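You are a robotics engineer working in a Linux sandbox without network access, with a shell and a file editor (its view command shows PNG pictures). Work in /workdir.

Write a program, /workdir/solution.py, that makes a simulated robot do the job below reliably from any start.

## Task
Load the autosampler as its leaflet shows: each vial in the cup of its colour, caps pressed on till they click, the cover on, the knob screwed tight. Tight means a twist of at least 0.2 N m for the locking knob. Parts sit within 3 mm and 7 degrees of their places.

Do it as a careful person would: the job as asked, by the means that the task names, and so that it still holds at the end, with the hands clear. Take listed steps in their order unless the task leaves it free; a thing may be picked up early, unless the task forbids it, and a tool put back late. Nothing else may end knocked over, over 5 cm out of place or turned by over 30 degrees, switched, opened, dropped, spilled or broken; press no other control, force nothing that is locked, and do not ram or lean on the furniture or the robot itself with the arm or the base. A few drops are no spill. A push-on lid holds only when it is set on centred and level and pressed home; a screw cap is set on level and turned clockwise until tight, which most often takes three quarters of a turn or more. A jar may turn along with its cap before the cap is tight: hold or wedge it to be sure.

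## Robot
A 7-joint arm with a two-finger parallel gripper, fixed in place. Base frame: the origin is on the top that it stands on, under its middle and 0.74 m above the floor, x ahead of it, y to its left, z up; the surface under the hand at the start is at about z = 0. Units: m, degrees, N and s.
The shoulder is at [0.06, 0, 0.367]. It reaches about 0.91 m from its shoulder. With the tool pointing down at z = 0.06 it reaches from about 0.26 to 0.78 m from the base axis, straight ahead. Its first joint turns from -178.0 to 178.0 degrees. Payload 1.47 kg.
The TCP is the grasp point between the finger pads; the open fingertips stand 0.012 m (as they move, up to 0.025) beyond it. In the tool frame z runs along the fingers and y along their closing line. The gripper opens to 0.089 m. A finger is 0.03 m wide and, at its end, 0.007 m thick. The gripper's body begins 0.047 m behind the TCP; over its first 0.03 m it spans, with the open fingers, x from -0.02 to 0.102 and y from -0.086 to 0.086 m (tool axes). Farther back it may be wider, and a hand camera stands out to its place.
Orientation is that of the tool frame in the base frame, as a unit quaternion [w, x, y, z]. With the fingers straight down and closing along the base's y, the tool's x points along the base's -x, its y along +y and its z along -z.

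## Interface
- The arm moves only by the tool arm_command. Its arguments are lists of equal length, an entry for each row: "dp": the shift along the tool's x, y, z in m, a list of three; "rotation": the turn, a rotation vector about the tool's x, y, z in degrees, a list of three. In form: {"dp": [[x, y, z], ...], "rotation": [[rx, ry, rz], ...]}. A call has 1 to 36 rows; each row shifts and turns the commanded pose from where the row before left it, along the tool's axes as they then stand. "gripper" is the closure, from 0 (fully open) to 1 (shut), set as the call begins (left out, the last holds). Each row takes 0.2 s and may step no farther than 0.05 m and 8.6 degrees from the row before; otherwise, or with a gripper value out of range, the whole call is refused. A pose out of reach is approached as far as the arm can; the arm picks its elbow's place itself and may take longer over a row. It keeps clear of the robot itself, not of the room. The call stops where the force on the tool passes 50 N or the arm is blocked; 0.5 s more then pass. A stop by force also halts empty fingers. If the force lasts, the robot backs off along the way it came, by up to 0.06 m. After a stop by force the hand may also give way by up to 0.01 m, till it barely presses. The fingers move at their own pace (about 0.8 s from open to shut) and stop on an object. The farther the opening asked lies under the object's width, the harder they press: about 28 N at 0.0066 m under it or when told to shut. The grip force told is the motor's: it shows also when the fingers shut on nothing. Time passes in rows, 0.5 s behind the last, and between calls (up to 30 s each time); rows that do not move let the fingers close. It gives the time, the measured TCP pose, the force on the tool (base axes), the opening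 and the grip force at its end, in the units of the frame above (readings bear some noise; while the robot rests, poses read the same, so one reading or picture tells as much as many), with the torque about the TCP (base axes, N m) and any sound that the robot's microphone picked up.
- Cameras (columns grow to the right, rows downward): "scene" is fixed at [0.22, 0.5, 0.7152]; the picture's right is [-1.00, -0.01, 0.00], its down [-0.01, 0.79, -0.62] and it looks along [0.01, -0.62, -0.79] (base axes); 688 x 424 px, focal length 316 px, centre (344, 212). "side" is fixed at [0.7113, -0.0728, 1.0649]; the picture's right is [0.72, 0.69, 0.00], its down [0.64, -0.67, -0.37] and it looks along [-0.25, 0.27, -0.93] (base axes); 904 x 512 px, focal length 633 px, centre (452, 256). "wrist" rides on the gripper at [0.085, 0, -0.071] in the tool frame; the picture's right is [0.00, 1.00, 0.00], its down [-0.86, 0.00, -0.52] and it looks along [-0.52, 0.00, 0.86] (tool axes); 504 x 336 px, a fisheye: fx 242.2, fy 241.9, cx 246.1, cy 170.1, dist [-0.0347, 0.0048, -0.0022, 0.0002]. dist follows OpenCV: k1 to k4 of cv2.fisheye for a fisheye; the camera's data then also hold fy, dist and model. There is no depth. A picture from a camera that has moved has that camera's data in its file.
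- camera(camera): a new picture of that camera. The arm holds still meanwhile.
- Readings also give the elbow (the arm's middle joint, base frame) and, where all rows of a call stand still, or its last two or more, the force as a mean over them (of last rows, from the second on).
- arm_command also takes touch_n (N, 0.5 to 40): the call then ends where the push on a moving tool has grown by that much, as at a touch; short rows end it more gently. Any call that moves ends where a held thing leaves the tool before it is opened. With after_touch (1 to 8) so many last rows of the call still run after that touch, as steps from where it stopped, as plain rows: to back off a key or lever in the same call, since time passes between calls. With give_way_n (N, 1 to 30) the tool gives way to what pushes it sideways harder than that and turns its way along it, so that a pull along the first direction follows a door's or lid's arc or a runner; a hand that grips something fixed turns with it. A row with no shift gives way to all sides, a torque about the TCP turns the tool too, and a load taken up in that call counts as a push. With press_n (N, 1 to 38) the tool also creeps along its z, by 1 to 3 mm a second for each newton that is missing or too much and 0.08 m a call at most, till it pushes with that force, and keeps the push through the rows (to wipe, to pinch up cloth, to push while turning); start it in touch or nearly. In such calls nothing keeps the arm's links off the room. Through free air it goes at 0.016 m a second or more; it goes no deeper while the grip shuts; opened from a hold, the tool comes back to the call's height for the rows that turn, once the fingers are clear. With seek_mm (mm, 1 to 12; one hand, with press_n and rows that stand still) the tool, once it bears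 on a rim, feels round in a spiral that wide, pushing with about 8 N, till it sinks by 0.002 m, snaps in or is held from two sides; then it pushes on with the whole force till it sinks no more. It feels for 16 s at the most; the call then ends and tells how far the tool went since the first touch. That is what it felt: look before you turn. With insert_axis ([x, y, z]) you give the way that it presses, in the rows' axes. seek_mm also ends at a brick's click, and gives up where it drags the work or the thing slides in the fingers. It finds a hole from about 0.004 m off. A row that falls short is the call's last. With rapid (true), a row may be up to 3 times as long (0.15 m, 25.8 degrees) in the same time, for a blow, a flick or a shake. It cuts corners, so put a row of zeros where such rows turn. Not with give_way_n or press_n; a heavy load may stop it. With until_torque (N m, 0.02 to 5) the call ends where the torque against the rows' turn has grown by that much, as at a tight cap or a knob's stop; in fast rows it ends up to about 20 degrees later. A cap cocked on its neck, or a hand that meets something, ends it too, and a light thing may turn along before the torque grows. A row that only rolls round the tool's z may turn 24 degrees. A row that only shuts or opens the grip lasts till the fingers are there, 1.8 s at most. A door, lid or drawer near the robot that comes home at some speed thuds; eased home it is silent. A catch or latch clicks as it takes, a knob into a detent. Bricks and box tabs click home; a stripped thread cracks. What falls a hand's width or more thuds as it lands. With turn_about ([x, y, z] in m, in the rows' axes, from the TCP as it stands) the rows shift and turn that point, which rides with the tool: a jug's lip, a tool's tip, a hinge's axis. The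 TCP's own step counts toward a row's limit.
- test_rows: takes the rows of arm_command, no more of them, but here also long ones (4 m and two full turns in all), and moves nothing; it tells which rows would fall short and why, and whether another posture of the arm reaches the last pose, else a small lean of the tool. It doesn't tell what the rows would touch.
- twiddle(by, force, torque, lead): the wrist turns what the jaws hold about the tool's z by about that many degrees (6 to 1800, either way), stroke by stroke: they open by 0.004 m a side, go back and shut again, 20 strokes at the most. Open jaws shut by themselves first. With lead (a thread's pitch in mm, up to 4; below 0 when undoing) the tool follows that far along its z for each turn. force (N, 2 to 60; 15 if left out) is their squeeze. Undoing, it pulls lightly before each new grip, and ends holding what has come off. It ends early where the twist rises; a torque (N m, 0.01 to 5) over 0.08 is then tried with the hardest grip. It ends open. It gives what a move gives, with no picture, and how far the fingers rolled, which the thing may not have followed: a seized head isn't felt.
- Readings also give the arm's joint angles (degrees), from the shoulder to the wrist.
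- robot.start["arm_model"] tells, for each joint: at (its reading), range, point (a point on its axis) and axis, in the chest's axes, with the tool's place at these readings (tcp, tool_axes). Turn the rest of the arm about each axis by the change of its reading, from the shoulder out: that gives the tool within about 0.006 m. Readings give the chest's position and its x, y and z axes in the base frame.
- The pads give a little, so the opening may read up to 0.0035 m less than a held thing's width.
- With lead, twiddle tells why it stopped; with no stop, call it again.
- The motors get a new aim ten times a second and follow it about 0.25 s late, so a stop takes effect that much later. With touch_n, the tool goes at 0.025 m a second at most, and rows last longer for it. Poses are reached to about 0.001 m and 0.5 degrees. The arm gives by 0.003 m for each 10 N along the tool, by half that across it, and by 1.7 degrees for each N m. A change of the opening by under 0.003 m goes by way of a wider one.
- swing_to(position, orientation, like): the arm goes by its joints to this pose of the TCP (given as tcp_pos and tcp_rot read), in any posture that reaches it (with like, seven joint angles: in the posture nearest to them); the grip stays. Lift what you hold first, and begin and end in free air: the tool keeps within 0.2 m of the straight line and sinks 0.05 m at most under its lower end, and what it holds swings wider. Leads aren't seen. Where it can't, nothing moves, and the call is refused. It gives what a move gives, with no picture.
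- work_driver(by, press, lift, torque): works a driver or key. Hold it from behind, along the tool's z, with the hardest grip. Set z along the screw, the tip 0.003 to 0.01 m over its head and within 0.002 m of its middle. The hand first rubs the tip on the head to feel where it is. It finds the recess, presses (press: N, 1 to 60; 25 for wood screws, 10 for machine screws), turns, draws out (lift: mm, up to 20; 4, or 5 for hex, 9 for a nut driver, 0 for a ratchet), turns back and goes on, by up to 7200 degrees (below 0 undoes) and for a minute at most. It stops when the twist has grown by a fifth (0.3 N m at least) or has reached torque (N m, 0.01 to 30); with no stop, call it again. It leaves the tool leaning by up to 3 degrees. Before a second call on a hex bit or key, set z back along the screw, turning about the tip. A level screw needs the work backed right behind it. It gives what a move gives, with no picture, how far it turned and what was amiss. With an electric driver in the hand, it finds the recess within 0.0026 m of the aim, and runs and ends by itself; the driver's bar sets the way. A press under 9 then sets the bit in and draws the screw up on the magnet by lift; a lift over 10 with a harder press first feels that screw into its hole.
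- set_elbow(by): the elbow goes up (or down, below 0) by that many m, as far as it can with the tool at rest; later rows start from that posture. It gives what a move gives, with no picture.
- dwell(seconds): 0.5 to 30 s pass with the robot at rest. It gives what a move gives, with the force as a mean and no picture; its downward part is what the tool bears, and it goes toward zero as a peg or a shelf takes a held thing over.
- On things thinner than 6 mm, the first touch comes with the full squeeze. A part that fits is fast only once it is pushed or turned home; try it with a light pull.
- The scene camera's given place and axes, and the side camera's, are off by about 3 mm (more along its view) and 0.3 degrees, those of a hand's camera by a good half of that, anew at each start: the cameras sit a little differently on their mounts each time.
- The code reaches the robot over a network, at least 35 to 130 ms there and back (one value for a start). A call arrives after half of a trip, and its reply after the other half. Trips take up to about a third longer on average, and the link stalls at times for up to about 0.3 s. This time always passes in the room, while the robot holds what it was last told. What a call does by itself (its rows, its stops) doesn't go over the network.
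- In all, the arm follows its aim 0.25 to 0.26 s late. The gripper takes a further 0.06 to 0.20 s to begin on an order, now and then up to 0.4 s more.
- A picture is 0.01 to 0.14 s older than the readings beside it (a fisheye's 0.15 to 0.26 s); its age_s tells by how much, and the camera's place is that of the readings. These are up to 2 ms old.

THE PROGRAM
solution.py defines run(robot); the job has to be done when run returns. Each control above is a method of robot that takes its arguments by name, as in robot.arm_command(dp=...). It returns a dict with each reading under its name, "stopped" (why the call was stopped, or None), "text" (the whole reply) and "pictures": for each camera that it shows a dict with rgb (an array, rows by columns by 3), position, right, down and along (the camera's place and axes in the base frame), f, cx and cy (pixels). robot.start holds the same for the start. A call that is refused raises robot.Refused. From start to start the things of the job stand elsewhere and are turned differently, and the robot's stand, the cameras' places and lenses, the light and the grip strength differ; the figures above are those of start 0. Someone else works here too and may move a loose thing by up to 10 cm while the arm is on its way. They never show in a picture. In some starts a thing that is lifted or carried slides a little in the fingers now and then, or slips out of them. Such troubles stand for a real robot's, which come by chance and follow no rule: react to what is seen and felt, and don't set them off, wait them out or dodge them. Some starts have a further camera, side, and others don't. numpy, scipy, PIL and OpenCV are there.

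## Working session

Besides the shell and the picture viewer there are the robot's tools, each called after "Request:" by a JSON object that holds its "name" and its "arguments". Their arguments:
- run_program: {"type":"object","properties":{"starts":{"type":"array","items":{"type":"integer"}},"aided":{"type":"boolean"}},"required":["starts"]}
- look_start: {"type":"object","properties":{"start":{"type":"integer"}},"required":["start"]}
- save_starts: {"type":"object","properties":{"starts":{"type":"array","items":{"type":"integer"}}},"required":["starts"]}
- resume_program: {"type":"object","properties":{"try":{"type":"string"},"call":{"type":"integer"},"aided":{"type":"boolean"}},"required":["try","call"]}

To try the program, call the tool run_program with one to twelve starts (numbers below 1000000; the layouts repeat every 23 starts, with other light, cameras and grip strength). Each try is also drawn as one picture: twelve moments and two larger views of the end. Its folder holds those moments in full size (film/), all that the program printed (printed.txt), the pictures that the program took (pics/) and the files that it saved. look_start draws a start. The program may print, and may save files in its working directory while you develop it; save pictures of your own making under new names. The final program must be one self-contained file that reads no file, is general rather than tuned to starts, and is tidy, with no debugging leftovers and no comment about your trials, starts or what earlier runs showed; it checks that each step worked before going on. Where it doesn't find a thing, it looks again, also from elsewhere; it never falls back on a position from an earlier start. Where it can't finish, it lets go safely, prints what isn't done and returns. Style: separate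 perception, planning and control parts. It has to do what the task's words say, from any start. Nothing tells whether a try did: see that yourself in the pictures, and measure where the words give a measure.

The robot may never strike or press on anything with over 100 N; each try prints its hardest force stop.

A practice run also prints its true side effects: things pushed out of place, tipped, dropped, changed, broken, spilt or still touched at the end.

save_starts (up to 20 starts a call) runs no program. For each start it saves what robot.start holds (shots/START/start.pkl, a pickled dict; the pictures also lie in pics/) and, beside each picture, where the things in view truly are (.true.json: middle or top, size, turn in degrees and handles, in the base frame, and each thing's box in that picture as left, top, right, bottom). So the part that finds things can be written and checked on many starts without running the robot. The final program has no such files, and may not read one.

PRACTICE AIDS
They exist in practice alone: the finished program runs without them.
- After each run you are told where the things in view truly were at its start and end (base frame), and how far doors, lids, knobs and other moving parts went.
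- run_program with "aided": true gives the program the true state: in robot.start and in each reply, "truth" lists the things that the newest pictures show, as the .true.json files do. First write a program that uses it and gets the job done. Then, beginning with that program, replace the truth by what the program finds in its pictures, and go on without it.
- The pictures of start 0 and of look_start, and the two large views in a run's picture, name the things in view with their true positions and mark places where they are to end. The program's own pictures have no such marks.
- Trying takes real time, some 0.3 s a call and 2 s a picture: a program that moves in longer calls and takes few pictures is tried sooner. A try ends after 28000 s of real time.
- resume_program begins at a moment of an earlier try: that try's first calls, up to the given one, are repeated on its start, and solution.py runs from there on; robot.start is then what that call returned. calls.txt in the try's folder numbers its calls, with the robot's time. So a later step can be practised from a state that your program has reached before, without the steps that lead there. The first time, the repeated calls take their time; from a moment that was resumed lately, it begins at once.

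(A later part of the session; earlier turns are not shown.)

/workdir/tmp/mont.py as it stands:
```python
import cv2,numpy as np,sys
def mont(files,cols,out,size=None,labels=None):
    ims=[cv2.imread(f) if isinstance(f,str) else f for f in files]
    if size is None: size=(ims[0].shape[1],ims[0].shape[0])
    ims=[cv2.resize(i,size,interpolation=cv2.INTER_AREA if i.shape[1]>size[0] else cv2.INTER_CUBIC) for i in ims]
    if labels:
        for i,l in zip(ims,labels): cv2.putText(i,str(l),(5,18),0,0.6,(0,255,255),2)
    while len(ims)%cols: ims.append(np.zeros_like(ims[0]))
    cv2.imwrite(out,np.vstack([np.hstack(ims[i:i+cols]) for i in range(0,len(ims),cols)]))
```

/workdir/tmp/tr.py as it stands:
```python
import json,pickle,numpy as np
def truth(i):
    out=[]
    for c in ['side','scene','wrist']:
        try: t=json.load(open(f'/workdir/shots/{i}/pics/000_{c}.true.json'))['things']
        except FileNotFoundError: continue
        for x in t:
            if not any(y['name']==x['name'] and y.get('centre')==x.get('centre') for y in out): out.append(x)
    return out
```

```bash
cd /workdir && cat dev/p3*.py
```

```text
# =============================================================================
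# Perception: finding the parts
# =============================================================================

FAIR_MATCH, GOOD_MATCH = 0.30, 0.50


@dataclass(eq=False)
class Part:
    kind: str
    pose: np.ndarray
    score: float = 1.0
    colour: str = ""

    def __str__(self):
        return f"{self.colour} {self.kind}".strip()

    @property
    def shape(self):
        return SHAPES[self.kind]

    @property
    def label(self):
        return self.kind, self.colour

    @property
    def middle(self):
        return apply(self.pose, self.shape.height / 2 * UP)

    @property
    def lean(self):
        """0 if it stands, 90 if it lies on its side, 180 if it is upside down."""
        return 90.0 * round(angle_between(self.pose[:3, 2], UP) / 90.0)

    def distance_to(self, point):
        """Level distance from a point to the part's side."""
        ends = apply(self.pose, np.outer(np.linspace(0.2, 0.8, 3), self.shape.height * UP))
        return min(level_distance(point, end) for end in ends) - self.shape.radius

    def apart_from(self, others):
        return all(min(other.distance_to(self.middle) / self.shape.radius,
                       self.distance_to(other.middle) / other.shape.radius) > 0.7 for other in others)


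def solids_of(parts, near=None):
    """(shape, pose) pairs of the parts, or of those that are close to a point."""
    return [(part.shape, part.pose) for part in parts if near is None or part.distance_to(near) < 0.1]


def fixtures(station):
    return [(HOUSING, station), (DRIVE, station), (STAND, np.eye(4))]


def floor_under(station, points):
    """Height of what a thing stands on: the bench, the tray or the housing."""
    x, y, _ = apply(inverse(station), points).T
    on_tray = (x > TRAY[0]) & (x < TRAY[1]) & (y > TRAY[2]) & (y < TRAY[3])
    return np.select([np.maximum(abs(x), abs(y)) < HOUSING_HALF, on_tray], [HOUSING_TOP, TRAY_FLOOR], 0.0)


def on_floor(station, point):
    return np.array([point[0], point[1], float(floor_under(station, point))])


def resting(shape, spot, lean=0.0, yaw=0.0):
    """Pose of a shape over a spot on the floor; on its side, its top points toward yaw."""
    rise = shape.radius if lean == 90.0 else shape.height / 2
    return frame(spot + rise * UP, turn(z=yaw) @ turn(y=lean)) @ frame(-shape.height / 2 * UP)


def floor_play(part, reach=0.002):
    """The ways in which a part can move while it rests on the floor."""
    to_part = part.pose[:3, :3].T
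    rows = [np.r_[to_part @ (reach * way), 0, 0, 0] for way in np.eye(3)[:2]]
    if part.lean == 90.0 or part.kind == "carousel":
        rows.append(np.r_[0, 0, 0, to_part @ (5.0 * UP)])
    return np.array(rows)


def nearest_views(views, point, count=5):
    showing = [view for view in views if view.sees(point[None])[0]]
    return sorted(showing, key=lambda view: view.pixel_size(point))[:count]


def skin_colour(skin, pose, views, others=()):
    """Hue, saturation and brightness of the points of a skin that face the cameras."""
    outward = np.array([heading(angle) for angle in range(0, 360, 15)])
    points = apply(pose, np.concatenate([radius * outward + z * UP for radius, z, _ in skin]))
    normals = np.concatenate([np.tile(UP, (24, 1)) if up else outward for _, _, up in skin]) @ pose[:3, :3].T
    colours = [np.zeros((0, 3))]
    for view in nearest_views(views, points.mean(0)):
        shown = ((unit(view.eye - points) * normals).sum(1) > 0.3) & unobstructed(view, points, others)
        colours.append(sample(view.rgb, view.project(points[shown])) / view.white)
    colours = np.concatenate(colours)
    if not len(colours):
        return np.nan, np.nan, np.nan
    hue, saturation, brightness = colorsys.rgb_to_hsv(*np.median(colours, 0) + 1e-3)
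    return 360.0 * hue, saturation, brightness


def looks(colour, reading):
    """Whether a reading of skin_colour goes with a colour's name."""
    hue, saturation, brightness = reading
    if colour == "white":
        return saturation < 0.25 and brightness > 0.3
    return saturation >= 0.25 and abs(wrap(hue - HUES[colour])) < (12.0 if HUES[colour] < 60 else 25.0)


def colour_of(part, views, others):
    """The name of a small part's colour, or None if the kit has no such part."""
    reading = skin_colour(part.shape.skin, part.pose, views, others)
    names = {colour for kind, colour in KIT if kind == part.kind and looks(colour, reading)}
    if names >= {"brown", "orange"}:
        return "brown" if skin_colour(VIAL_NECK, part.pose, views, others)[1] > 0.22 else "orange"
    return min(names, key=lambda name: abs(wrap(reading[0] - HUES.get(name, 0))), default=None)


def turned_to_white(carousel, views, others=()):
    """The carousel's pose turned by whole cups so that their colours agree, and how many do."""
    readings = [skin_colour(CUP_SKIN, carousel @ frame(place), views, others) for place in CUP_PLACES]
    counts = [sum(looks(colour, readings[(k + first) % 8]) for k, colour in enumerate(CUP_COLOURS))
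              for first in range(8)]
    return carousel @ frame(rotation=turn(z=45.0 * np.argmax(counts))), max(counts)


class Search:
    """Looks for parts on the floor round a point, in a set of views."""
    CELL = 0.004

    def __init__(self, views, station, known, middle, reach):
        self.views, self.station, self.known = views, station, list(known)
        steps = spread(reach, self.CELL)
        self.points = middle * (1, 1, 0) + grid(steps, steps, [0.0])
        self.points[:, 2] = floor_under(station, self.points)
        self.clutter = self._clutter().reshape(len(steps), -1)

    def _clutter(self):
        x, y, _ = apply(inverse(self.station), self.points).T
        free = (x > BENCH[0]) & (x < BENCH[1]) & (y > BENCH[2]) & (y < BENCH[3])
        free &= (y < LEAFLET_FOOT) | (x < LEAFLET_X[0]) | (x > LEAFLET_X[1])
        probes, total, weights = self.points + 0.012 * UP, np.zeros(len(free)), np.zeros(len(free))
        for view in self.views:
            distance = np.linalg.norm(probes - view.eye, axis=1)
            near = np.flatnonzero(free & (distance < 0.55))
            near = near[unobstructed(view, probes[near], fixtures(self.station))]
            total[near] += sample(view.clutter, view.project(probes[near])) / distance[near] ** 3
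            weights[near] += 1.0 / distance[near] ** 3
        return total / np.maximum(weights, 1e-9)

    def _spots(self, values, least, spacing):
        """The peaks of a map, from the highest down, that no known part explains."""
        values = values.flatten()
        while values.max() > least:
            spot = self.points[values.argmax()]
            values[np.linalg.norm((self.points - spot)[:, :2], axis=1) < spacing] = 0.0
            if all(part.distance_to(spot) > 0.004 for part in self.known):
                yield spot

    def _others(self, spot):
        return fixtures(self.station) + solids_of(self.known, spot)

    def try_at(self, kind, spot, lean=0.0, yaws=(0.0,), reach=0.012):
        """The best fit of a part that rests near a spot."""
        shape, views = SHAPES[kind], nearest_views(self.views, spot + 0.012 * UP)
        if not views:
            return Part(kind, frame(spot), 0.0)
        pose, score = max((slide(shape, resting(shape, spot, lean, yaw), views, reach, self._others(spot))
                           for yaw in yaws), key=lambda found: found[1])
        part = Part(kind, pose, score)
        found = on_floor(self.station, part.middle)
        if abs(found[2] - spot[2]) > 0.001 and reach > 0.008:
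            return self.try_at(kind, found, lean, yaws, 0.008)
        return part

    def _polish(self, part):
        views, others = nearest_views(self.views, part.middle), self._others(part.middle)
        part.pose = refine(part.shape, part.pose, views, floor_play(part), others)
        part.score = float(match(part.shape, part.pose, views, others=others)[0])
        if part.kind == "carousel":
            part.pose, agreeing = turned_to_white(part.pose, views, others)
            part.score *= agreeing >= 5
        return part

    def _accept(self, fits, wanted, least):
        """Take the best fits that are wanted and leave each other room."""
        fits, likely = sorted(fits, key=lambda fitted: -fitted.score), list(self.known)
        for part in fits:
            if part.score > FAIR_MATCH and part.apart_from(likely):
                likely.append(part)
        for part in fits:
            if part.score > least and part.apart_from(self.known):
                if part.shape.skin:
                    others = solids_of([other for other in likely if part.apart_from([other])], part.middle)
                    part.colour = colour_of(part, self.views, fixtures(self.station) + others)
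                if part.label in wanted:
                    wanted.remove(part.label)
                    self.known.append(part)

    def _fits(self, kind, spots, *pose_range):
        fits = (self.try_at(kind, spot, *pose_range) for spot in spots)
        return [self._polish(part) for part in fits if part.score > 0.2]

    def _smoothed(self, width):
        return cv2.GaussianBlur(self.clutter, (0, 0), width / self.CELL)

    def find(self, labels):
        """The parts with these (kind, colour) labels that show."""
        wanted, before, fits = list(labels), len(self.known), []
        if ("carousel", "") in wanted:
            spots = itertools.islice(self._spots(self._smoothed(0.03), 0.1, 0.04), 4)
            self._accept(self._fits("carousel", spots, 0.0, np.arange(0.0, 45.0, 7.5), 0.03), wanted, 0.2)
        if ("cover", "") in wanted:
            self._accept(self._fits("cover", self._spots(self.clutter, 0.2, 0.016)), wanted, FAIR_MATCH)
        for kind in {kind for kind, colour in wanted if colour}:
            fits += self._fits(kind, self._spots(self.clutter, 0.32, 0.016))
        self._accept(fits, wanted, GOOD_MATCH)
        for kind in {kind for kind, colour in wanted if colour}:
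            spots = itertools.islice(self._spots(self._smoothed(SHAPES[kind].height / 4), 0.15, 0.025), 12)
            fits += self._fits(kind, spots, 90.0, np.arange(0.0, 360.0, 20.0), 0.02)
        self._accept(fits, wanted, FAIR_MATCH)
        return self.known[before:]


def locate_station(rough, views):
    """The station's pose from wrist views round the spindle, which also tell how the camera sits."""
    turned = (rough @ frame(rotation=turn(z=yaw)) for yaw in spread(3.0, 1.5))
    station = max((slide(STATION, pose, views[:1], 0.016) for pose in turned), key=lambda found: found[1])[0]
    station = refine(STATION, station, views[:1], play(0.003, 0.003, yaw=1.5))
    drive = Unknown(DRIVE, station, play(0.003, 0.003, yaw=0.3))
    fit([drive], views, MOUNT_PLAY, reaches=(4.0, 3.0, 3.0, 2.0, 1.5, 1.2, 1.2))
    return drive.pose, float(match(DRIVE, drive.pose, views)[0])


def calibrate(station, parts, views):
    """Refine the station, the parts and the camera's mount together; gives the station."""
    firm = [part for part in parts if part.kind != "vial" and part.score > 0.4]
    unknowns = [Unknown(DRIVE, station, play(0.002, 0.002, yaw=0.3))]
    unknowns += [Unknown(part.shape, part.pose, floor_play(part), fixtures(station)) for part in firm]
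    fit(unknowns, views, MOUNT_PLAY, reaches=(2.0, 1.5, 1.2))
    for part, unknown in zip(firm, unknowns[1:]):
        part.pose = unknown.pose
    return unknowns[0].pose


def confirm(part, views, others, reach=0.005):
    """The part, fitted anew, if the views show it near where it was; else None."""
    pose = slide(part.shape, part.pose, views, reach, others)[0]
    pose = refine(part.shape, pose, views, floor_play(part), others)
    seen = replace(part, pose=pose, score=float(match(part.shape, pose, views, others=others)[0]))
    if seen.score > 0.22 and (not part.colour or colour_of(seen, views, others) == part.colour):
        return seen
    return None


def measure_held(part, held, view, others):
    """The pose in the tool frame of a held part that may have slid between the pads, and its match."""
    tool = view.tool
    shifts = grid(spread(0.006, 0.0006), [0.0], spread(0.012, 0.0006))
    doubt = 4.0 * np.linalg.norm(shifts, axis=1)
    best = (-np.inf, held)
    for pitch in spread(24.0, 4.0):
        turned = frame(rotation=turn(y=pitch)) @ held
        scores = match(part.shape, tool @ turned, [view], shifts @ tool[:3, :3].T, others, True)
        scores -= doubt + 0.003 * abs(pitch)
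        if scores.max() > best[0]:
            best = (scores.max(), shifted(turned, shifts[scores.argmax()]))
    to_part = best[1][:3, :3].T
    rows = [np.r_[to_part @ shift, 0, 0, 0] for shift in np.diag([0.001, 0.0003, 0.001])]
    rows.append(np.r_[0, 0, 0, to_part @ (0.0, 1.5, 0.0)])
    if part.kind == "carousel":
        rows.append(np.r_[0, 0, 0, 2.0 * UP])
    pose = refine(part.shape, tool @ best[1], [view], np.array(rows), others, True)
    return inverse(tool) @ pose, float(match(part.shape, pose, [view], others=others, held=True)[0])
```

```bash
cd /workdir && cat dev/p4*.py
```

```text
# =============================================================================
# Planning
# =============================================================================

SHOULDER = np.array([0.06, 0.0, 0.0])
ROLL_LIMIT = 150.0
NIMBLE_RADIUS = 0.42
HOVER = 0.07


def tool_pose(position, yaw, tilt=0.0):
    """Fingers down, the camera's side toward yaw, the tips tilted toward that side."""
    return frame(position, turn(z=yaw) @ np.diag([1.0, -1.0, -1.0]) @ turn(y=tilt))


def yaw_of(tool):
    return wrap(bearing(tool[:2, 1]) + 90.0)


def tilt_of(tool):
    return float(np.degrees(np.arctan2(tool[2, 0], -tool[2, 2])))


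def azimuth(position):
    return bearing(position[:3] - SHOULDER)


def roll_of(tool):
    """The tool's yaw from the arm's own direction, which the last joint has to give."""
    return wrap(yaw_of(tool) - azimuth(tool[:3, 3]))


def raised(tool, rise):
    return shifted(tool, rise * UP)


def backed_off(tool, distance):
    return tool @ frame([0.0, 0.0, -distance])


def at_height(tool, height):
    return raised(tool, height - tool[2, 3])


def paced(poses, first=0.004, last=0.004, longest=0.035):
    """Rows along a line of poses: short near its ends, where the arm has to be exact, and long between."""
    steps = [(b[:3, 3] - a[:3, 3], rotation_between(a, b)) for a, b in zip(poses, poses[1:])]
    lengths = np.array([max(np.linalg.norm(shift), 0.005 * np.linalg.norm(spin), 1e-9) for shift, spin in steps])
    marks, stops = np.r_[0.0, np.cumsum(lengths)], [0.0]
    while stops[-1] < marks[-1]:
        stops.append(stops[-1] + min(first + 0.3 * stops[-1], last + 0.25 * (marks[-1] - stops[-1]), longest))
    path = []
    for stop in np.array(stops[1:]) * marks[-1] / stops[-1]:
        k = min(np.searchsorted(marks, stop) - 1, len(steps) - 1)
        shift, spin = (part * (stop - marks[k]) / lengths[k] for part in steps[k])
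        path.append(frame(poses[k][:3, 3] + shift, poses[k][:3, :3] @ turn(*spin)))
    return path


def sweep(start, goal, height, slope, pull):
    """Poses round the arm's first axis, rolling the way that its last joint allows.

    They climb to a height at a slope, and are pulled toward the radius at which the arm is most nimble.
    """
    ends = np.array([(level_distance(tool[:3, 3], SHOULDER), azimuth(tool[:3, 3]), tool[2, 3],
                      roll_of(tool), tilt_of(tool)) for tool in (start, goal)])
    change = ends[1] - ends[0]
    length = np.hypot(change[0], np.radians(change[1]) * ends[:, 0].mean())
    count = int(np.ceil(max(length / 0.025, np.hypot(change[1] + change[3], change[4]) / 15.0, 2 + 24 * pull)))
    shares = np.arange(1, count) / count
    stops = ends[0] + shares[:, None] * change
    ramps = np.minimum(ends[0, 2] + slope * length * shares, ends[1, 2] + slope * length * (1 - shares))
    stops[:, 2] = np.maximum(stops[:, 2], np.minimum(ramps, height))
    stops[:, 0] += pull * np.minimum(1.0, 2.0 * np.sin(np.pi * shares)) * (NIMBLE_RADIUS - stops[:, 0])
    return [start] + [tool_pose(SHOULDER + radius * heading(way) + z * UP, way + roll, tilt)
                      for radius, way, z, roll, tilt in stops] + [goal]


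class Kinematics:
    """The arm's joints, solved for many poses at once in the posture with the elbow up."""

    def __init__(self, start):
        model = start["arm_model"]
        chest = frame(start["chest position"], np.array(start["chest axes"]).T)
        self.zero, self.limits = np.radians(model["at"]), np.radians(model["range"])
        self.points = apply(chest, model["point"])
        self.axes = unit(np.array(model["axis"]) @ chest[:3, :3].T)
        self.tool = chest @ frame(model["tcp"], np.array(model["tool_axes"]).T)

    def forward(self, angles):
        pose = np.tile(np.eye(4), (len(angles), 1, 1))
        points, axes = [], []
        for point, axis, change in zip(self.points, self.axes, (angles - self.zero).T):
            points.append(pose[:, :3, :3] @ point + pose[:, :3, 3])
            axes.append(pose[:, :3, :3] @ axis)
            joint = np.tile(np.eye(4), (len(angles), 1, 1))
            joint[:, :3, :3] = Rotation.from_rotvec(np.outer(change, axis)).as_matrix()
            joint[:, :3, 3] = point - joint[:, :3, :3] @ point
            pose = pose @ joint
        return pose @ self.tool, np.stack(points, 1), np.stack(axes, 1)

    def solve(self, tools):
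        """Joint angles for each pose, and how far they keep from their limits (below 0: out of reach)."""
        angles = np.radians([(azimuth(t[:3, 3]), 25, 0, 110, 0, 45, -roll_of(t)) for t in tools])
        tools = np.array(tools)
        calm = np.tile(0.02 * np.eye(1, 7, 2), (len(tools), 1, 1))
        for _ in range(25):
            reached, points, axes = self.forward(angles)
            spin = Rotation.from_matrix(tools[:, :3, :3] @ reached[:, :3, :3].transpose(0, 2, 1)).as_rotvec()
            error = np.hstack([tools[:, :3, 3] - reached[:, :3, 3], 0.3 * spin, -0.02 * angles[:, 2:3]])
            motion = np.concatenate([np.cross(axes, reached[:, None, :3, 3] - points), 0.3 * axes], 2)
            slopes = np.concatenate([motion.transpose(0, 2, 1), calm], 1)
            back = slopes.transpose(0, 2, 1)
            step = np.linalg.solve(back @ slopes + 2e-5 * np.eye(7), back @ error[..., None])[..., 0]
            angles = np.clip(angles + np.clip(step, -0.3, 0.3), *self.limits.T)
        angles, limits = np.degrees(angles), np.degrees(self.limits)
        margin = np.minimum(angles - limits[:, 0], limits[:, 1] - angles)
        margin[:, 3] = np.minimum(margin[:, 3], angles[:, 3] - 35.0)
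        margin[:, [4, 6]] -= 15.0
        return angles, np.where(np.linalg.norm(error[:, :6], axis=1) < 5e-4, margin.min(1), -1.0)


def box_distance(points, low, high):
    beyond = np.maximum(np.array(low) - points, points - np.array(high))
    return np.linalg.norm(np.maximum(beyond, 0.0), axis=-1) + np.minimum(beyond.max(-1), 0.0)


def solid_distance(points, solid):
    x, y, radius, bottom, top = solid
    outward = np.hypot(points[..., 0] - x, points[..., 1] - y) - radius
    beyond = np.maximum(bottom - points[..., 2], points[..., 2] - top)
    return np.hypot(np.maximum(outward, 0), np.maximum(beyond, 0)) + np.minimum(np.maximum(outward, beyond), 0)


@functools.lru_cache
def hand_points(gap):
    """Points over the surface of the hand and the wrist."""
    clouds = []
    wrist = np.array([[(-0.05, -0.05, -0.30), (0.05, 0.05, -0.17)]])
    for low, high in np.concatenate([hand_boxes(gap), wrist]):
        step = 0.006 if high[2] > -0.03 else 0.011 if high[2] > -0.07 else 0.025
        points = grid(*(np.linspace(a, b, int(np.ceil((b - a) / step)) + 1) for a, b in zip(low, high)))
        clouds.append(points[box_distance(points, low, high) > -1e-6])
    return np.concatenate(clouds)


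def shape_points(shape):
    """Points over the side of each of a shape's cylinders."""
    return np.array([(x, y, z) + radius * heading(angle) for x, y, radius, bottom, top in shape.solids
                     for z in np.linspace(bottom, top, 4) for angle in np.arange(0, 360, 0.4 / radius)])


class Surroundings:
    """What the hand has to keep clear of: the fixtures and the given (shape, pose) pairs."""

    def __init__(self, station, things):
        self.to_station = inverse(station)
        self.things = [(shape, pose[:3, 3], inverse(pose)) for shape, pose in things]
        self.to_leaflet = inverse(station @ frame([0.0, LEAFLET_FOOT, 0.0], turn(x=-LEAFLET_LEAN)))

    def over_floor(self, points):
        """Height of the lowest point over the bench, the tray or its lip."""
        x, y, z = apply(self.to_station, points).T
        beyond = np.maximum.reduce([TRAY[0] - x, x - TRAY[1], TRAY[2] - y, y - TRAY[3]])
        floor = np.select([beyond > 0.002, beyond > -TRAY_LIP_WIDTH - 0.002], [0.0, TRAY_LIP], TRAY_FLOOR)
        return float((z - floor).min())

    def clearance(self, points):
        """Distance from the points to the nearest fixture or thing."""
        local = apply(self.to_station, points)
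        half = HOUSING_HALF
        gaps = [box_distance(local, (-half, -half, -1.0), (half, half, HOUSING_TOP)),
                solid_distance(local, (0, 0, 0.050, 0.0, PLATTER_TOP)),
                solid_distance(local, (0, 0, 0.006, 0.0, SPINDLE_TOP)),
                WALL_Y - local[:, 1] - 0.01,
                box_distance(apply(self.to_leaflet, points), (LEAFLET_X[0], 0.0, -0.1),
                             (LEAFLET_X[1], 0.2, LEAFLET_LENGTH)) - 0.006,
                box_distance(points, *STAND.boxes[0]) - 0.003,
                solid_distance(points, STAND.solids[0])]
        gaps += [solid_distance(points, column) - 0.015 for column in STAND.solids[1:]]
        low, high = points.min(0), points.max(0)
        for shape, position, to_shape in self.things:
            if box_distance(position, low, high) < shape.radius + shape.height + 0.02:
                near = apply(to_shape, points[np.linalg.norm(points - position, axis=1) < shape.radius + 0.09])
                gaps += [solid_distance(near, solid) for solid in shape.solids if len(near)]
        return float(min(gap.min() for gap in gaps))

    def hand_clearance(self, tools, gap):
        """The least clearance of the hand over these poses; below 0 if it would touch the floor."""
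        points = np.concatenate([apply(tool, hand_points(round(gap, 3))) for tool in tools])
        height = self.over_floor(points)
        return self.clearance(points) if height > 0.0008 else height - 0.001


def best_pose(kinematics, options, judge):
    """The best of some (cost, tool poses) options that the arm reaches, or None. The judge adds a cost."""
    options = [(cost + sum(0.04 * abs(roll_of(tool)) for tool in tools), tools) for cost, tools in options
               if all(abs(roll_of(tool)) <= ROLL_LIMIT for tool in tools)]
    options.sort(key=lambda option: option[0])
    best = (np.inf, None)
    for first in range(0, len(options), 50):
        batch = [option for option in options[first:first + 50] if option[0] < best[0]]
        if not batch:
            break
        margins = kinematics.solve([tool for _, tools in batch for tool in tools])[1]
        for (cost, tools), margin in zip(batch, margins.reshape(len(batch), -1).min(1)):
            cost += 2.0 * max(0.0, 12.0 - margin)
            if margin > 2.0 and cost < best[0]:
                best = min(best, (cost + judge(tools), tools), key=lambda option: option[0])
    return best[1]


def crowding(clearance, least=0.002, ample=0.007):
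    """The cost of a narrow clearance."""
    return np.inf if clearance < least else 60.0 * max(0.0, ample - clearance) / (ample - least)


def plan_look(kinematics, surroundings, target, distance, roll=0.0, tilt=0.0):
    """A pose, near this roll and tilt, whose picture has the target in its free upper part."""
    options = []
    for own_roll, own_tilt, stretch in grid(spread(ROLL_LIMIT, 15.0), np.arange(-30, 51, 10), [1.0, 1.25, 1.5]):
        tool = tool_pose((0, 0, 0), azimuth(target) + own_roll, own_tilt)
        in_tool = CAMERA_MOUNT[:3, 3] + distance * stretch * (turn(y=-19.0) @ UP)
        tool = shifted(tool, target - tool[:3, :3] @ in_tool)
        options.append((0.3 * abs(own_roll - roll) + abs(own_tilt - tilt) + 80 * (stretch - 1), [tool]))
    found = best_pose(kinematics, options, lambda tools: crowding(
        surroundings.hand_clearance([tools[0], raised(tools[0], 0.06)], FULL_GAP), 0.015, 0.022))
    return found and found[0]


def plan_travel(kinematics, surroundings, start, goal, body):
    """Rows up, across and down that keep the body's points clear, as low as may be; None if there are none."""
    def cloud(tools):
        return np.concatenate([apply(tool, body) for tool in tools])

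    def slack(tools):
        points = cloud(tools)
        return min(surroundings.over_floor(points) - 0.06, surroundings.clearance(points), 0.022)

    def way_out(tool):
        """The nearest free pose straight above, or else back along the fingers."""
        lines = [[leave(tool, distance) for distance in np.arange(0.0, 0.2, 0.015)] for leave in (raised, backed_off)]
        lines = [line[:1 + np.argmax([round(slack([pose]), 3) for pose in line])] for line in lines]
        return max(lines, key=lambda line: min(round(surroundings.clearance(cloud(line[1:] or line)), 3), 0.004))[-1]

    ends = [way_out(start), way_out(goal)]
    for pull, height, slope in itertools.product((0.0, 1.0), (0.0, 0.18, 0.23, 0.29, 0.36), (1.0, 5.0)):
        across = sweep(*ends, height, slope, pull)
        if slack(across) > slack(ends) - 0.004 and kinematics.solve(across[2:-1] + across[-1:])[1].min() > -0.5:
            return (paced([start, ends[0]], last=0.012) + paced(across, 0.012, 0.008)
                    + paced([ends[1], goal], first=0.008))
    return None


def grasp_pose(part, yaw, tilt):
    """The tool pose that closes on a part, with the fingertips' lowest corner at the grip's height."""
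    side, width = np.sign(tilt), GRIP_WIDTH[part.kind]
    inset = PAD_HALF_WIDTH - 0.009 * min(abs(tilt) / 25.0, 1.0)
    rise = part.shape.radius if part.lean == 90.0 else part.shape.height / 2
    height = GRIP_HEIGHT[part.kind] if part.lean == 0.0 else GRIP_HEIGHT["cap"]
    low = part.middle + (height - rise) * UP - side * inset * np.cos(np.radians(tilt)) * heading(yaw)
    return tool_pose(low, yaw, tilt) @ frame([side * PAD_HALF_WIDTH, 0.0, -fingertip(width)])


def widest_gap(surroundings, tool, part):
    """The opening that keeps the fingers clearest, and its clearance."""
    line = [backed_off(tool, distance) for distance in (0.0, 0.015, 0.035, HOVER)]
    gaps = GRIP_WIDTH[part.kind] + np.array([0.017, 0.011, 0.007])
    clearances = [surroundings.hand_clearance(line, gap) for gap in gaps]
    return gaps[np.argmax(clearances)], max(clearances)


def plan_grasp(kinematics, surroundings, part, ways, seat=None):
    """The best grasp of some (yaw, tilt) ways. With a seat, the same grasp has to reach that as well."""
    options = []
    for yaw, tilt in ways:
        tool = grasp_pose(part, yaw, tilt)
        tools = [tool, backed_off(tool, HOVER)]
        if seat is not None:
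            tools.append(seat @ inverse(part.pose) @ tool)
            tools.append(raised(tools[-1], ENTRY[part.kind] - HOME[part.kind] + 0.03))
        options.append((1.5 * abs(tilt) + 70.0 * (tilt != 0.0), tools))

    def judge(tools):
        cost = crowding(widest_gap(surroundings, tools[0], part)[1])
        return cost + (crowding(surroundings.hand_clearance(tools[2:], 0.05), 0.003) if tools[2:] else 0.0)

    found = best_pose(kinematics, options, judge)
    return found and found[0]


def plan_release(kinematics, surroundings, part, held, places, rise):
    """The tool pose that best brings a held part to one of some (cost, pose) places from above."""
    options = [(cost, [place @ inverse(held), raised(place @ inverse(held), rise)]) for cost, place in places]
    found = best_pose(kinematics, options, lambda tools: crowding(
        surroundings.hand_clearance(tools, GRIP_WIDTH[part.kind] + 0.010)))
    return found and found[0]


def free_spots(station, parts, part, count=5):
    """Level spots within easy reach where there is room to set a part down, the handiest first."""
    local = grid(np.arange(-0.42, 0.43, 0.02), np.arange(-0.34, 0.11, 0.02), [0.0])
    x, y, _ = local.T
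    from_lip = abs(np.maximum.reduce([TRAY[0] - x, x - TRAY[1], TRAY[2] - y, y - TRAY[3]]))
    spots = apply(station, local)
    spots[:, 2] = floor_under(station, spots)
    room = np.min([np.maximum(abs(x), abs(y)) - HOUSING_HALF - 0.02, LEAFLET_FOOT - 0.03 - y]
                  + [np.linalg.norm((spots - other.middle)[:, :2], axis=1) - other.shape.radius for other in parts], 0)
    room, reach = room - part.shape.radius, np.linalg.norm((spots - SHOULDER)[:, :2], axis=1)
    cost = (np.linalg.norm(spots - part.middle, axis=1) + 4.0 * np.maximum(0.06 - room, 0.0)
            + 4.0 * np.maximum(abs(reach - 0.47) - 0.13, 0.0))
    cost[(from_lip < part.shape.radius + 0.025) | (room < 0.015)] = np.inf
    chosen = []
    while len(chosen) < count and np.isfinite(cost.min()):
        chosen.append(spots[cost.argmin()])
        cost[np.linalg.norm(spots - chosen[-1], axis=1) < 0.06] = np.inf
    return chosen
```

```bash
cd /workdir && cat dev/p5*.py dev/p6*.py
```

```text
# =============================================================================
# Control
# =============================================================================

class Trouble(Exception):
    """A step did not go as planned; the job looks again and decides what to do."""


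class Arm:
    """Moves the tool to poses in the base frame and takes pictures.

    Rows count from the commanded pose, round which the measured one scatters,
    so the commanded pose is kept as the aim.
    """

    def __init__(self, robot):
        self.robot = robot
        self.kinematics = Kinematics(robot.start)
        self.mount_error = np.eye(4)
        self.reading_error = np.zeros(3)
        self.reading = robot.start
        self.aim = self.pose
        self.sounds = []

    @property
    def pose(self):
        w, x, y, z = self.reading["tcp_rot"]
        return frame(np.array(self.reading["tcp_pos"]) + self.reading_error,
                     Rotation.from_quat([x, y, z, w]).as_matrix())

    @property
    def gap(self):
        return self.reading["finger_gap"]

    def call(self, name, **arguments):
        try:
            reply = getattr(self.robot, name)(**arguments)
        except self.robot.Refused as refusal:
            raise Trouble(f"the robot refused: {refusal}") from None
        if reply.get("heard"):
            self.sounds.append(str(reply["heard"]))
        if "finger_gap" in reply:
            self.reading = reply
        return reply

    def look(self):
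        view = View(self.call("camera", camera="wrist")["pictures"]["wrist"], self.gap, self.mount_error)
        self.reading_error = view.tool[:3, 3] - self.reading["tcp_pos"]
        return view

    def follow(self, path, rest=2, **options):
        """Run rows through the poses of a path, then rest. Tells why it was stopped, if it was."""
        poses = [self.aim] + path
        rows = [np.r_[(inverse(a) @ b)[:3, 3], rotation_between(a, b)] for a, b in zip(poses, path)]
        rows = np.array(rows + [np.zeros(6)] * rest)
        for first in range(0, len(rows), 36):
            part = rows[first:first + 36]
            self.call("arm_command", dp=part[:, :3].tolist(), rotation=part[:, 3:].tolist(), **options)
            if self.reading["stopped"]:
                break
        stopped, self.aim = self.reading["stopped"], poses[-1]
        if stopped and "row's line" in self.reading["text"]:
            way = unit(poses[-1][:3, 3] - poses[0][:3, 3])
            self.aim = shifted(self.aim, way * (way @ (self.pose - self.aim)[:3, 3]))
        elif stopped or "press_n" in options or not self.is_at(self.aim, 0.005):
            self.aim = self.pose
        elif path:
            self.aim = shifted(self.aim, 0.25 * (self.pose - self.aim)[:3, 3])
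        return stopped

    def is_at(self, goal, tolerance):
        return (np.linalg.norm(self.pose[:3, 3] - goal[:3, 3]) < tolerance
                and np.linalg.norm(rotation_between(self.pose, goal)) < 500 * tolerance)

    def move(self, goal):
        return self.follow(paced([self.aim, goal]))

    def lower(self, goal, force, last=0.002):
        """Move gently to a goal; tells whether a touch came first."""
        return bool(self.follow(paced([self.aim, goal], 0.003, last, 0.005), touch_n=force))

    def press(self, force, rows=4, **options):
        return self.follow([], rest=rows, press_n=force, **options)

    def set_gap(self, gap):
        self.follow([], rest=1, gripper=float(np.clip(1.0 - gap / FULL_GAP, 0.0, 1.0)))

    def swing(self, goal):
        """Go up, by the joints to above the goal in the posture with the elbow up, and down."""
        self.move(at_height(self.aim, max(self.aim[2, 3], 0.3)))
        above = at_height(goal, max(goal[2, 3], 0.3))
        x, y, z, w = Rotation.from_matrix(goal[:3, :3]).as_quat().tolist()
        self.call("swing_to", position=(above[:3, 3] - self.reading_error).tolist(), orientation=[w, x, y, z],
                  like=self.kinematics.solve([above])[0][0].tolist())
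        self.aim = above if self.is_at(above, 0.003) else self.pose
        self.move(goal)

    def raise_elbow(self):
        """Rolling the tool draws the elbow sideways; bring it back up where the plans expect it."""
        if abs(self.reading["joint angles"][2]) > 40.0:
            self.call("set_elbow", by=0.2)

    def twiddle(self, **options):
        self.call("twiddle", **options)
        self.aim = self.pose
        return self.reading["stopped"]


# =============================================================================
# The job
# =============================================================================

SPINDLE_LOOKS = ((0.30, 0, 0), (0.21, -130, 10), (0.21, -45, -15), (0.21, 45, 15), (0.21, 130, -10))
BENCH_LOOKS = ((-0.3, 0.0), (-0.27, -0.25), (0.0, -0.25), (0.27, -0.25), (0.36, 0.02))
EVERY_YAW = np.arange(0.0, 360.0, 7.5)
RIGHTING_TILT = 52.0
KNOB_TORQUE = 0.3


@dataclass(frozen=True)
class Slot:
    """A place in the finished autosampler."""
    kind: str
    colour: str = ""
    cup: int = -1

    def __str__(self):
        return f"{self.colour} {self.kind}".strip() + (f" at cup {self.cup + 1}" if self.cup >= 0 else "")

    @property
    def label(self):
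        return self.kind, self.colour


CAROUSEL_SLOT = Slot("carousel")
SLOTS = ([CAROUSEL_SLOT] + [Slot("vial", colour, k) for k, colour in enumerate(CUP_COLOURS)]
         + [Slot("cap", colour, k) for k, colour in enumerate(CAP_COLOURS)] + [Slot("cover"), Slot("knob", "orange")])


class Job:
    """Knows where things are, and takes the steps of the leaflet one by one."""

    def __init__(self, robot):
        self.arm = Arm(robot)
        self.station = rough_station([View(picture, self.arm.gap if name == "wrist" else None)
                                      for name, picture in robot.start["pictures"].items()])
        self.loose, self.fitted = [], {}
        self.carried, self.held = None, None

    # ---- What is where

    def parts(self, without=None):
        return [part for part in self.loose + list(self.fitted.values()) if part is not without]

    def missing(self):
        known = Counter(part.label for part in self.parts() + [self.carried] if part)
        return list((Counter(KIT) - known).elements())

    def surroundings(self):
        return Surroundings(self.station, solids_of(self.parts()))

    def occluders(self, part):
        return fixtures(self.station) + solids_of(self.parts(part), part.middle)

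    def seat(self, slot):
        if slot.cup < 0:
            return raised(self.station, HOME[slot.kind])
        return self.fitted[CAROUSEL_SLOT].pose @ frame(CUP_PLACES[slot.cup] + (HOME[slot.kind] - PLATTER_TOP) * UP)

    # ---- Getting about and looking

    def go(self, goal):
        arm = self.arm
        body = hand_points(round(arm.gap, 3))[::3]
        if self.carried:
            body = np.concatenate([body, apply(self.held, shape_points(self.carried.shape))])
        arm.raise_elbow()
        path = plan_travel(arm.kinematics, self.surroundings(), arm.aim, goal, body)
        if path:
            arm.follow(path)
        self.check_grip()
        if not arm.is_at(goal, 0.008):
            arm.swing(goal)
        if not arm.is_at(goal, 0.008):
            raise Trouble("the arm does not get there")

    def look_at(self, looks):
        """Wrist pictures for some (target, distance, roll, tilt), as far as the arm gets there."""
        views = []
        for look in looks:
            pose = plan_look(self.arm.kinematics, self.surroundings(), *look)
            if pose is not None:
                with contextlib.suppress(Trouble):
                    self.go(pose)
                    views.append(self.arm.look())
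        return views

    def bench_looks(self, roll):
        return [(apply(self.station, (x, y, 0.01)), 0.32, (-1) ** (k + turned) * roll)
                for k, (x, y) in enumerate(BENCH_LOOKS) for turned in (0, 1)]

    def survey(self):
        """Find the station, how the camera sits on its mount, and the parts."""
        arm, spindle = self.arm, apply(self.station, 0.06 * UP)
        arm.swing(plan_look(arm.kinematics, self.surroundings(), spindle, *SPINDLE_LOOKS[0]))
        views = self.look_at((spindle, *look) for look in SPINDLE_LOOKS)
        self.station, score = locate_station(self.station, views)
        if score < 0.4:
            raise Trouble("the drive does not show where it seemed to be")
        arm.mount_error = inverse(views[0].given) @ views[0].pose
        views += self.look_at(self.bench_looks(60.0))
        self.loose = Search(views, self.station, [], self.station[:3, 3], 0.8).find(KIT)
        self.station = calibrate(self.station, self.loose, views)
        arm.mount_error = inverse(views[0].given) @ views[0].pose

    def search(self, label, near):
        """Look for the missing parts until one with this label is found: close by first, then all over."""
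        rounds = [(near, 0.2, [(near, 0.26, roll) for roll in (-50.0, 50.0)])] if near is not None else []
        rounds += [(self.station[:3, 3], 0.8, self.bench_looks(roll)) for roll in (30.0, 110.0)]
        for middle, reach, looks in rounds:
            self.loose += Search(self.look_at(looks), self.station, self.parts(), middle, reach).find(self.missing())
            if any(part.label == label for part in self.loose):
                return
        raise Trouble("it is nowhere to be seen")

    # ---- Picking up and setting down

    def check_grip(self):
        if self.carried and self.arm.gap < GRIP_WIDTH[self.carried.kind] - 0.012:
            self.carried = None
            raise Trouble("it slipped out of the fingers")

    def choose_grasp(self, part, seat):
        """A grasp, and the lean to set the part down in first (None if it can go straight to its seat)."""
        def plan(yaws, tilts, goal=None):
            return plan_grasp(self.arm.kinematics, self.surroundings(), part, grid(yaws, tilts), goal)

        if part.lean == 90.0:
            toward_foot = bearing(-part.pose[:3, 2])
            tool = plan([toward_foot], [RIGHTING_TILT])
            if tool is not None:
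                return tool, 0.0
            return plan([toward_foot, toward_foot + 180.0], spread(30.0, 10.0)), 90.0
        if part.lean == 180.0:
            return plan(EVERY_YAW, [RIGHTING_TILT]), 90.0
        direct = plan(EVERY_YAW, [0.0]) if part.colour else plan(EVERY_YAW, spread(30.0, 7.5), seat)
        if direct is not None:
            return direct, None
        tool = plan(EVERY_YAW, spread(45.0, 7.5))
        return (plan(spread(180.0, 2.5), spread(45.0, 3.75)) if tool is None else tool), 0.0

    def hover_over(self, part, seat):
        """Stand open over a part that is seen from there. Gives the grasp and what choose_grasp tells."""
        for _ in range(3):
            tool, lean = self.choose_grasp(part, seat)
            if tool is None:
                raise Trouble("the fingers cannot get at it")
            self.arm.set_gap(widest_gap(self.surroundings(), tool, part)[0])
            self.go(backed_off(tool, HOVER))
            seen = confirm(part, [self.arm.look()], self.occluders(part))
            if seen is None:
                self.loose.remove(part)
                raise Trouble("it is no longer there")
            moved, part.pose = level_distance(seen.middle, part.middle), seen.pose
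            if moved < 0.003:
                yaw = yaw_of(tool)
                if part.lean == 90.0:
                    yaw += wrap(2.0 * (bearing(part.pose[:3, 2]) - yaw)) / 2.0
                return grasp_pose(part, yaw, round(tilt_of(tool), 3)), lean
        raise Trouble("it does not stay in one place")

    def pick(self, part, tool):
        arm, opening = self.arm, self.arm.gap
        arm.move(backed_off(tool, HOVER - 0.025))
        arm.lower(tool, 4.0)
        if arm.is_at(tool, 0.004):
            arm.set_gap(0.0)
        self.loose.remove(part)
        if abs(arm.gap - GRIP_WIDTH[part.kind]) > 0.003:
            arm.set_gap(opening)
            arm.move(backed_off(tool, HOVER))
            raise Trouble("the fingers did not close on it")
        view = arm.look()
        held = inverse(view.tool) @ part.pose
        held[1, 3] = 0.0
        part.pose = refine(part.shape, view.tool @ held, [view], floor_play(part, 0.001), self.occluders(part), True)
        self.carried, self.held = part, inverse(view.tool) @ part.pose
        if part.colour:
            across = self.held[1, :3]
            self.held = self.held @ frame(rotation=turn(z=bearing(across) - 90.0))

    def let_go(self):
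        """Open, and rise clear of the part. Gives the part, with the pose it was left in."""
        arm, part = self.arm, self.carried
        part.pose, self.carried = arm.pose @ self.held, None
        arm.set_gap(GRIP_WIDTH[part.kind] + 0.010)
        arm.move(raised(arm.aim, 0.045))
        return part

    def set_down(self, lean):
        """Put the carried part on a free spot, standing or on its side."""
        arm, part, places = self.arm, self.carried, []
        body = hand_points(round(GRIP_WIDTH[part.kind], 3))
        for rank, spot in enumerate(free_spots(self.station, self.parts(), part)):
            for yaw, spin in grid(EVERY_YAW[::2], [0.0, 180.0] if lean else [0.0]):
                place = resting(part.shape, spot, lean, yaw) @ frame(rotation=turn(z=spin))
                drop = max(0.0, spot[2] + 0.0015 - apply(place @ inverse(self.held), body)[:, 2].min())
                if drop < 0.012 and (not lean or abs(wrap(yaw + 180.0 - azimuth(spot))) < 40.0):
                    places.append((5.0 * rank, raised(place, drop)))
        tool = plan_release(arm.kinematics, self.surroundings(), part, self.held, places, HOVER)
        if tool is None:
            raise Trouble("there is no room to set it down")
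        self.go(raised(tool, 0.025))
        arm.lower(raised(tool, -0.002), 2.0)
        self.check_grip()
        self.loose.append(self.let_go())
        part.pose = resting(part.shape, on_floor(self.station, part.middle), lean, bearing(part.pose[:3, 2 if lean else 0]))

    # ---- Fitting

    def line_up(self, slot):
        """Bring the carried part just over its seat. Gives the tool's pose for when it is home."""
        arm, part = self.arm, self.carried
        rise = ENTRY[slot.kind] - HOME[slot.kind] + 0.008
        places = [(0.0, self.seat(slot) @ frame(rotation=turn(z=yaw))) for yaw in (EVERY_YAW if part.colour else [0.0])]
        tool = plan_release(arm.kinematics, self.surroundings(), part, self.held, places, rise)
        if tool is None:
            raise Trouble("the arm cannot bring it to its seat")
        spin = inverse(self.seat(slot)) @ tool @ self.held
        self.go(raised(tool, rise))
        view = arm.look()
        self.check_grip()
        part.pose = view.tool @ self.held
        held, score = measure_held(part, self.held, view, self.occluders(part))
        before = match(part.shape, part.pose, [view], others=self.occluders(part), held=True)[0]
        note("held", part, self.held, held, score)
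        note("  before", round(before, 2))
        if score > before + 0.15:
            self.held = held
            tool = self.seat(slot) @ spin @ inverse(self.held)
        if slot.cup >= 0:
            carousel = self.fitted[CAROUSEL_SLOT]
            others = solids_of(self.parts(carousel) + [part]) + fixtures(self.station)
            before = carousel.pose
            carousel.pose = refine(CAROUSEL, carousel.pose, [view], play(0.0002, 0.0002, yaw=0.7), others)
            note("carousel", carousel, before, carousel.pose, match(CAROUSEL, carousel.pose, [view], others=others)[0])
        tool = self.seat(slot) @ spin @ inverse(self.held)
        arm.move(raised(tool, rise - 0.004))
        return tool

    def slide_home(self, tool, slack):
        """Lower the carried part, feeling for the hole if it lands on the rim. Tells whether it got within slack."""
        arm = self.arm
        for force in (3.0, 7.0):
            if arm.pose[2, 3] > tool[2, 3] + slack:
                arm.lower(at_height(arm.aim, tool[2, 3] - 0.003), force)
        if arm.pose[2, 3] > tool[2, 3] + slack:
            arm.press(8.0, rows=3, seek_mm=4.0, insert_axis=(arm.aim[:3, :3].T @ -UP).tolist())
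        self.check_grip()
        return arm.pose[2, 3] < tool[2, 3] + slack

    def insert(self, slot):
        slack = {"cap": 0.0055, "knob": 0.009}.get(slot.kind, 0.0025)
        for _ in range(3):
            if self.slide_home(self.line_up(slot), slack):
                return
            self.arm.move(raised(self.arm.aim, ENTRY[slot.kind] + 0.008 - (self.arm.pose @ self.held)[2, 3]))
        raise Trouble("it does not go in")

    def click_on(self):
        for force in (12.0, 18.0):
            if not any("snap" in sound for sound in self.arm.sounds):
                self.arm.press(force, rows=5)
        note("sounds", self.arm.sounds)

    def tighten(self):
        arm = self.arm
        self.carried = None
        for _ in range(6):
            if arm.twiddle(by=1800, torque=KNOB_TORQUE, lead=1000 * KNOB_PITCH):
                break
            arm.move(at_height(arm.aim, max(arm.aim[2, 3], HOME["knob"] + 0.0315)))
        arm.move(raised(arm.aim, 0.05))

    def fill(self, slot):
        """Fetch a part for a slot and fit it."""
        while not self.carried:
            if not any(part.label == slot.label for part in self.loose):
                self.search(slot.label, self.last_seen)
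            part = min((part for part in self.loose if part.label == slot.label),
                       key=lambda part: level_distance(part.middle, self.station[:3, 3]))
            self.last_seen = part.middle
            tool, lean = self.hover_over(part, self.seat(slot))
            self.pick(part, tool)
            if lean is not None:
                self.set_down(lean)
        self.arm.sounds.clear()
        self.insert(slot)
        if slot.kind == "cap":
            self.click_on()
        if slot.kind == "knob":
            self.tighten()
        else:
            self.let_go()
        part.pose = self.seat(slot)
        self.fitted[slot] = part
        if slot == CAROUSEL_SLOT:
            views = self.look_at((part.middle, *look) for look in SPINDLE_LOOKS[2:4])
            before = part.pose
            part.pose = refine(CAROUSEL, part.pose, views, play(0.0005, 0.0005, yaw=2.0))
            note("carousel", part, before, part.pose, match(CAROUSEL, part.pose, views)[0])

    def work(self):
        self.last_seen = None
        self.survey()
        note("survey", [(str(p), round(p.score, 2)) for p in self.loose], self.missing())
        for slot in SLOTS:
            for _ in range(4):
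                try:
                    note("SLOT", str(slot))
                    self.fill(slot)
                    break
                except Trouble as trouble:
                    print(f"{slot}: {trouble}")
                    note("TROUBLE", trouble)
                    if self.carried:
                        self.set_down(0.0)
            else:
                return
        self.look_at((apply(self.station, 0.1 * UP), 0.2, roll, 0.0) for roll in (-90, 0))


def run(robot):
    Job(robot).work()
```

```bash
cd /workdir && cat dev/hook.py dev/devutil.py tmp/lg.sh tmp/pic.py; ls runs | tail -30; ls dev tmp | head -150
```

```text
# ---- development log
import json as _json, time as _time, pickle as _pickle
np.set_printoptions(precision=4, suppress=True, linewidth=170)
_call, _look = Arm.call, Arm.look
_log = open("log.txt", "a")
_n = [0]
def log(*a):
    print(*a, file=_log, flush=True)
def note(tag, *a):
    if len(a) == 4 and isinstance(a[1], np.ndarray) and a[1].shape == (4, 4):
        log(tag, str(a[0]), 'was', np.round(a[1][:3, 3] * 1e3, 1), 'd', np.round((a[2] - a[1])[:3, 3] * 1e3, 1), 'rot', np.round(a[1][:3, :3] @ rotation_between(a[1], a[2]), 1), 'score %.2f' % a[3])
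    else: log(tag, *a)
def _logged_call(self, name, **k):
    r = _call(self, name, **k); _n[0] += 1
    if name == 'camera':
        self.truth = r.get('truth'); return r
    skip = ('text', 'pictures', 'truth', 'tcp_pos', 'tcp_rot', 'ft_force', 'wrist_torque', 'finger_gap', 'grip_force', 'joint angles', 'elbow', 'chest position', 'chest axes', 'clock', 'stopped', 'mean force', "joints allow a turn about the tool's z of")
    extra = {a: (b[:260] if isinstance(b, str) else b) for a, b in r.items() if a not in skip}
    if r['stopped'] and not any(a.startswith('stopped') for a in extra): extra['stopped'] = r['stopped']
    opts = {a: (np.round(b, 3).tolist() if not isinstance(b, bool) else b) for a, b in k.items() if a not in ('dp', 'rotation', 'position', 'orientation', 'like', 'insert_axis')}
    log('  #%d %.1f %s n%d %s ->' % (_n[0], r['clock'], name[:5], len(k.get('dp', [])), opts or ''), np.round(self.pose[:3, 3] * 1e3, 1), 'r%.0f t%.1f' % (roll_of(self.pose), tilt_of(self.pose)),
        'F', np.round(r.get('mean force', r['ft_force']), 1), 'g%.1f/%.0f' % (r['finger_gap'] * 1e3, r['grip_force']), 'q3=%d' % r['joint angles'][2], extra or '')
    return r
_pics = [0]
def _logged_look(self):
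    v = _look(self); _pics[0] += 1; v.number = _pics[0]
    log('  #%d picture %d' % (_n[0], _pics[0]), 'rerr', np.round(self.reading_error * 1e3, 1), 'pose-aim', np.round((self.pose - self.aim)[:3, 3] * 1e3, 1))
    with open('views.jsonl', 'a') as f:
        f.write(_json.dumps(dict(gap=self.gap, mount=self.mount_error.tolist(), clock=self.reading['clock'], call=_n[0], truth=self.truth)) + '\n')
    return v
Arm.call, Arm.look = _logged_call, _logged_look
import sys,json,glob,pickle,time,os,subprocess
sys.path.insert(0,'/workdir/tmp')
from mont import mont
for _f in sorted(glob.glob('/workdir/dev/p[0-9]_*.py')): exec(compile(open(_f).read(),_f,'exec'))
np.set_printoptions(precision=4,suppress=True,linewidth=170)
def loadpic(path):
    d=json.load(open(path[:-4]+'.json')); d['rgb']=cv2.imread(path)[...,::-1].copy(); return d
def draw(view,items,scale=2,crop=None):
    im=cv2.resize(np.clip(view.rgb,0,255).astype(np.uint8)[...,::-1],None,fx=scale,fy=scale,interpolation=cv2.INTER_CUBIC)
    for it in items:
        s,p=it[:2]
        pts,_,_=outline(s,p,view,held=len(it)>2 and it[2] is True)
        if len(pts)==0: continue
        uv=(view.project(apply(p,pts))+0.5)*scale-0.5
        for u in uv: cv2.circle(im,(int(u[0]*16),int(u[1]*16)),12,(255,0,255),-1,cv2.LINE_AA,4)
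        if len(it)>2 and isinstance(it[2],str): cv2.putText(im,it[2],(int(uv[:,0].max()),int(uv[:,1].min())),0,0.45,(0,255,255),1)
    if crop is not None:
        c=((view.project(np.array(crop[0]))+0.5)*scale).astype(int); h=crop[1]
        im=cv2.copyMakeBorder(im,h,h,h,h,0)[max(c[1],0):max(c[1],0)+2*h,max(c[0],0):max(c[0],0)+2*h]
        if im.shape[:2]!=(2*h,2*h): im=np.zeros((2*h,2*h,3),np.uint8)
    return im
from tr import truth
def true_station(i):
    cov=[x for x in truth(i%23) if x['name']=='carousel cover'][0]
    return frame(cov['centre'][:2]+[0],turn(z=cov['yaw']))@frame([-0.195,-0.025,0])
def load_run(d):
    meta=[json.loads(l) for l in open(d+'/views.jsonl')]
    p=d+'/pics' if os.path.isdir(d+'/pics') else d
    f=sorted(glob.glob(p+'/*wrist.png'))
    if f and f[0].endswith('000_wrist.png'): f=f[1:]
    V=[View(loadpic(x),m['gap'],np.array(m['mount'])) for x,m in zip(f,meta)]
    return V
def start_views(i):
    return [View(loadpic(x),0.089 if 'wrist' in x else None) for x in sorted(glob.glob(f'/workdir/data/s{i}/000_*.png'))]
#!/bin/sh
sed "s/{'stopped in row \([0-9]*\)': .the force on the tool changed by as much.*/TOUCH \1/; s/'stopped in row [0-9]*': .the force on the tool changed by as much.*/TOUCH/; s/; the commanded pose is now the measured one//; s/arm_c //; s/  */ /g" $1/log.txt | cut -c1-${2:-260}
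# pic.py out scale cols RUN:n[,n..][:x,y,z,half] ...   (picture numbers as in log.txt)
exec(open('/workdir/dev/devutil.py').read())
ims=[];labs=[]; sc=float(sys.argv[1]); cols=int(sys.argv[2])
for a in sys.argv[3:]:
    p=a.split(':'); d='runs/'+p[0]
    f=[x for x in sorted(glob.glob(d+'/pics/*wrist.png')) if not x.endswith('000_wrist.png')]
    n=len(open(d+'/views.jsonl').readlines()); f=f[-n:]
    for k in p[1].split(','):
        im=cv2.imread(f[int(k)-1])
        if len(p)>2: x0,y0,x1,y1=map(int,p[2].split(',')); im=im[y0:y1,x0:x1]
        im=cv2.resize(im,None,fx=sc,fy=sc,interpolation=cv2.INTER_CUBIC); cv2.putText(im,p[0][4:].replace('start','s')+':'+k,(2,12),0,0.45,(0,255,255),1); ims.append(im)
while len(ims)%cols: ims.append(ims[0]*0)
cv2.imwrite('tmp/m1.png',np.vstack([np.hstack(ims[k:k+cols]) for k in range(0,len(ims),cols)]))
009_start8
009_start9
010_start12
010_start13
010_start14
010_start15
010_start16
010_start17
010_start18
010_start19
010_start20
010_start21
010_start22
011_start0
012_start0
013_start0
014_start0
015_start0
016_start0
017_start0
018_start0
019_start0
020_start1
020_start2
020_start21
020_start3
020_start4
020_start5
020_start6
020_start7
dev:
devutil.py
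e1.py
e2.py
e3.py
e4.py
e5.py
e6.py
e7.py
e8.py
e9.py
hook.py
lib0.py
p0_head.py
p1_dims.py
p2_view.py
p3_parts.py
p4_plan.py
p5_ctrl.py
p6_job.py

tmp:
c1.py
c2.py
c3.py
c4.py
c5.py
c6.py
c7.py
c8.py
cal.pkl
cam.py
cand.pkl
col.pkl
d1.py
d2.py
d3.py
d4.py
d5.py
geo1.py
geo2.py
geo3.py
last.sh
lastm.py
lg.sh
m1.png
m2.png
mont.py
o1.txt
o2.txt
pic.py
scene.pkl
t1.py
t2.py
t3.py
t4.py
tr.py
```

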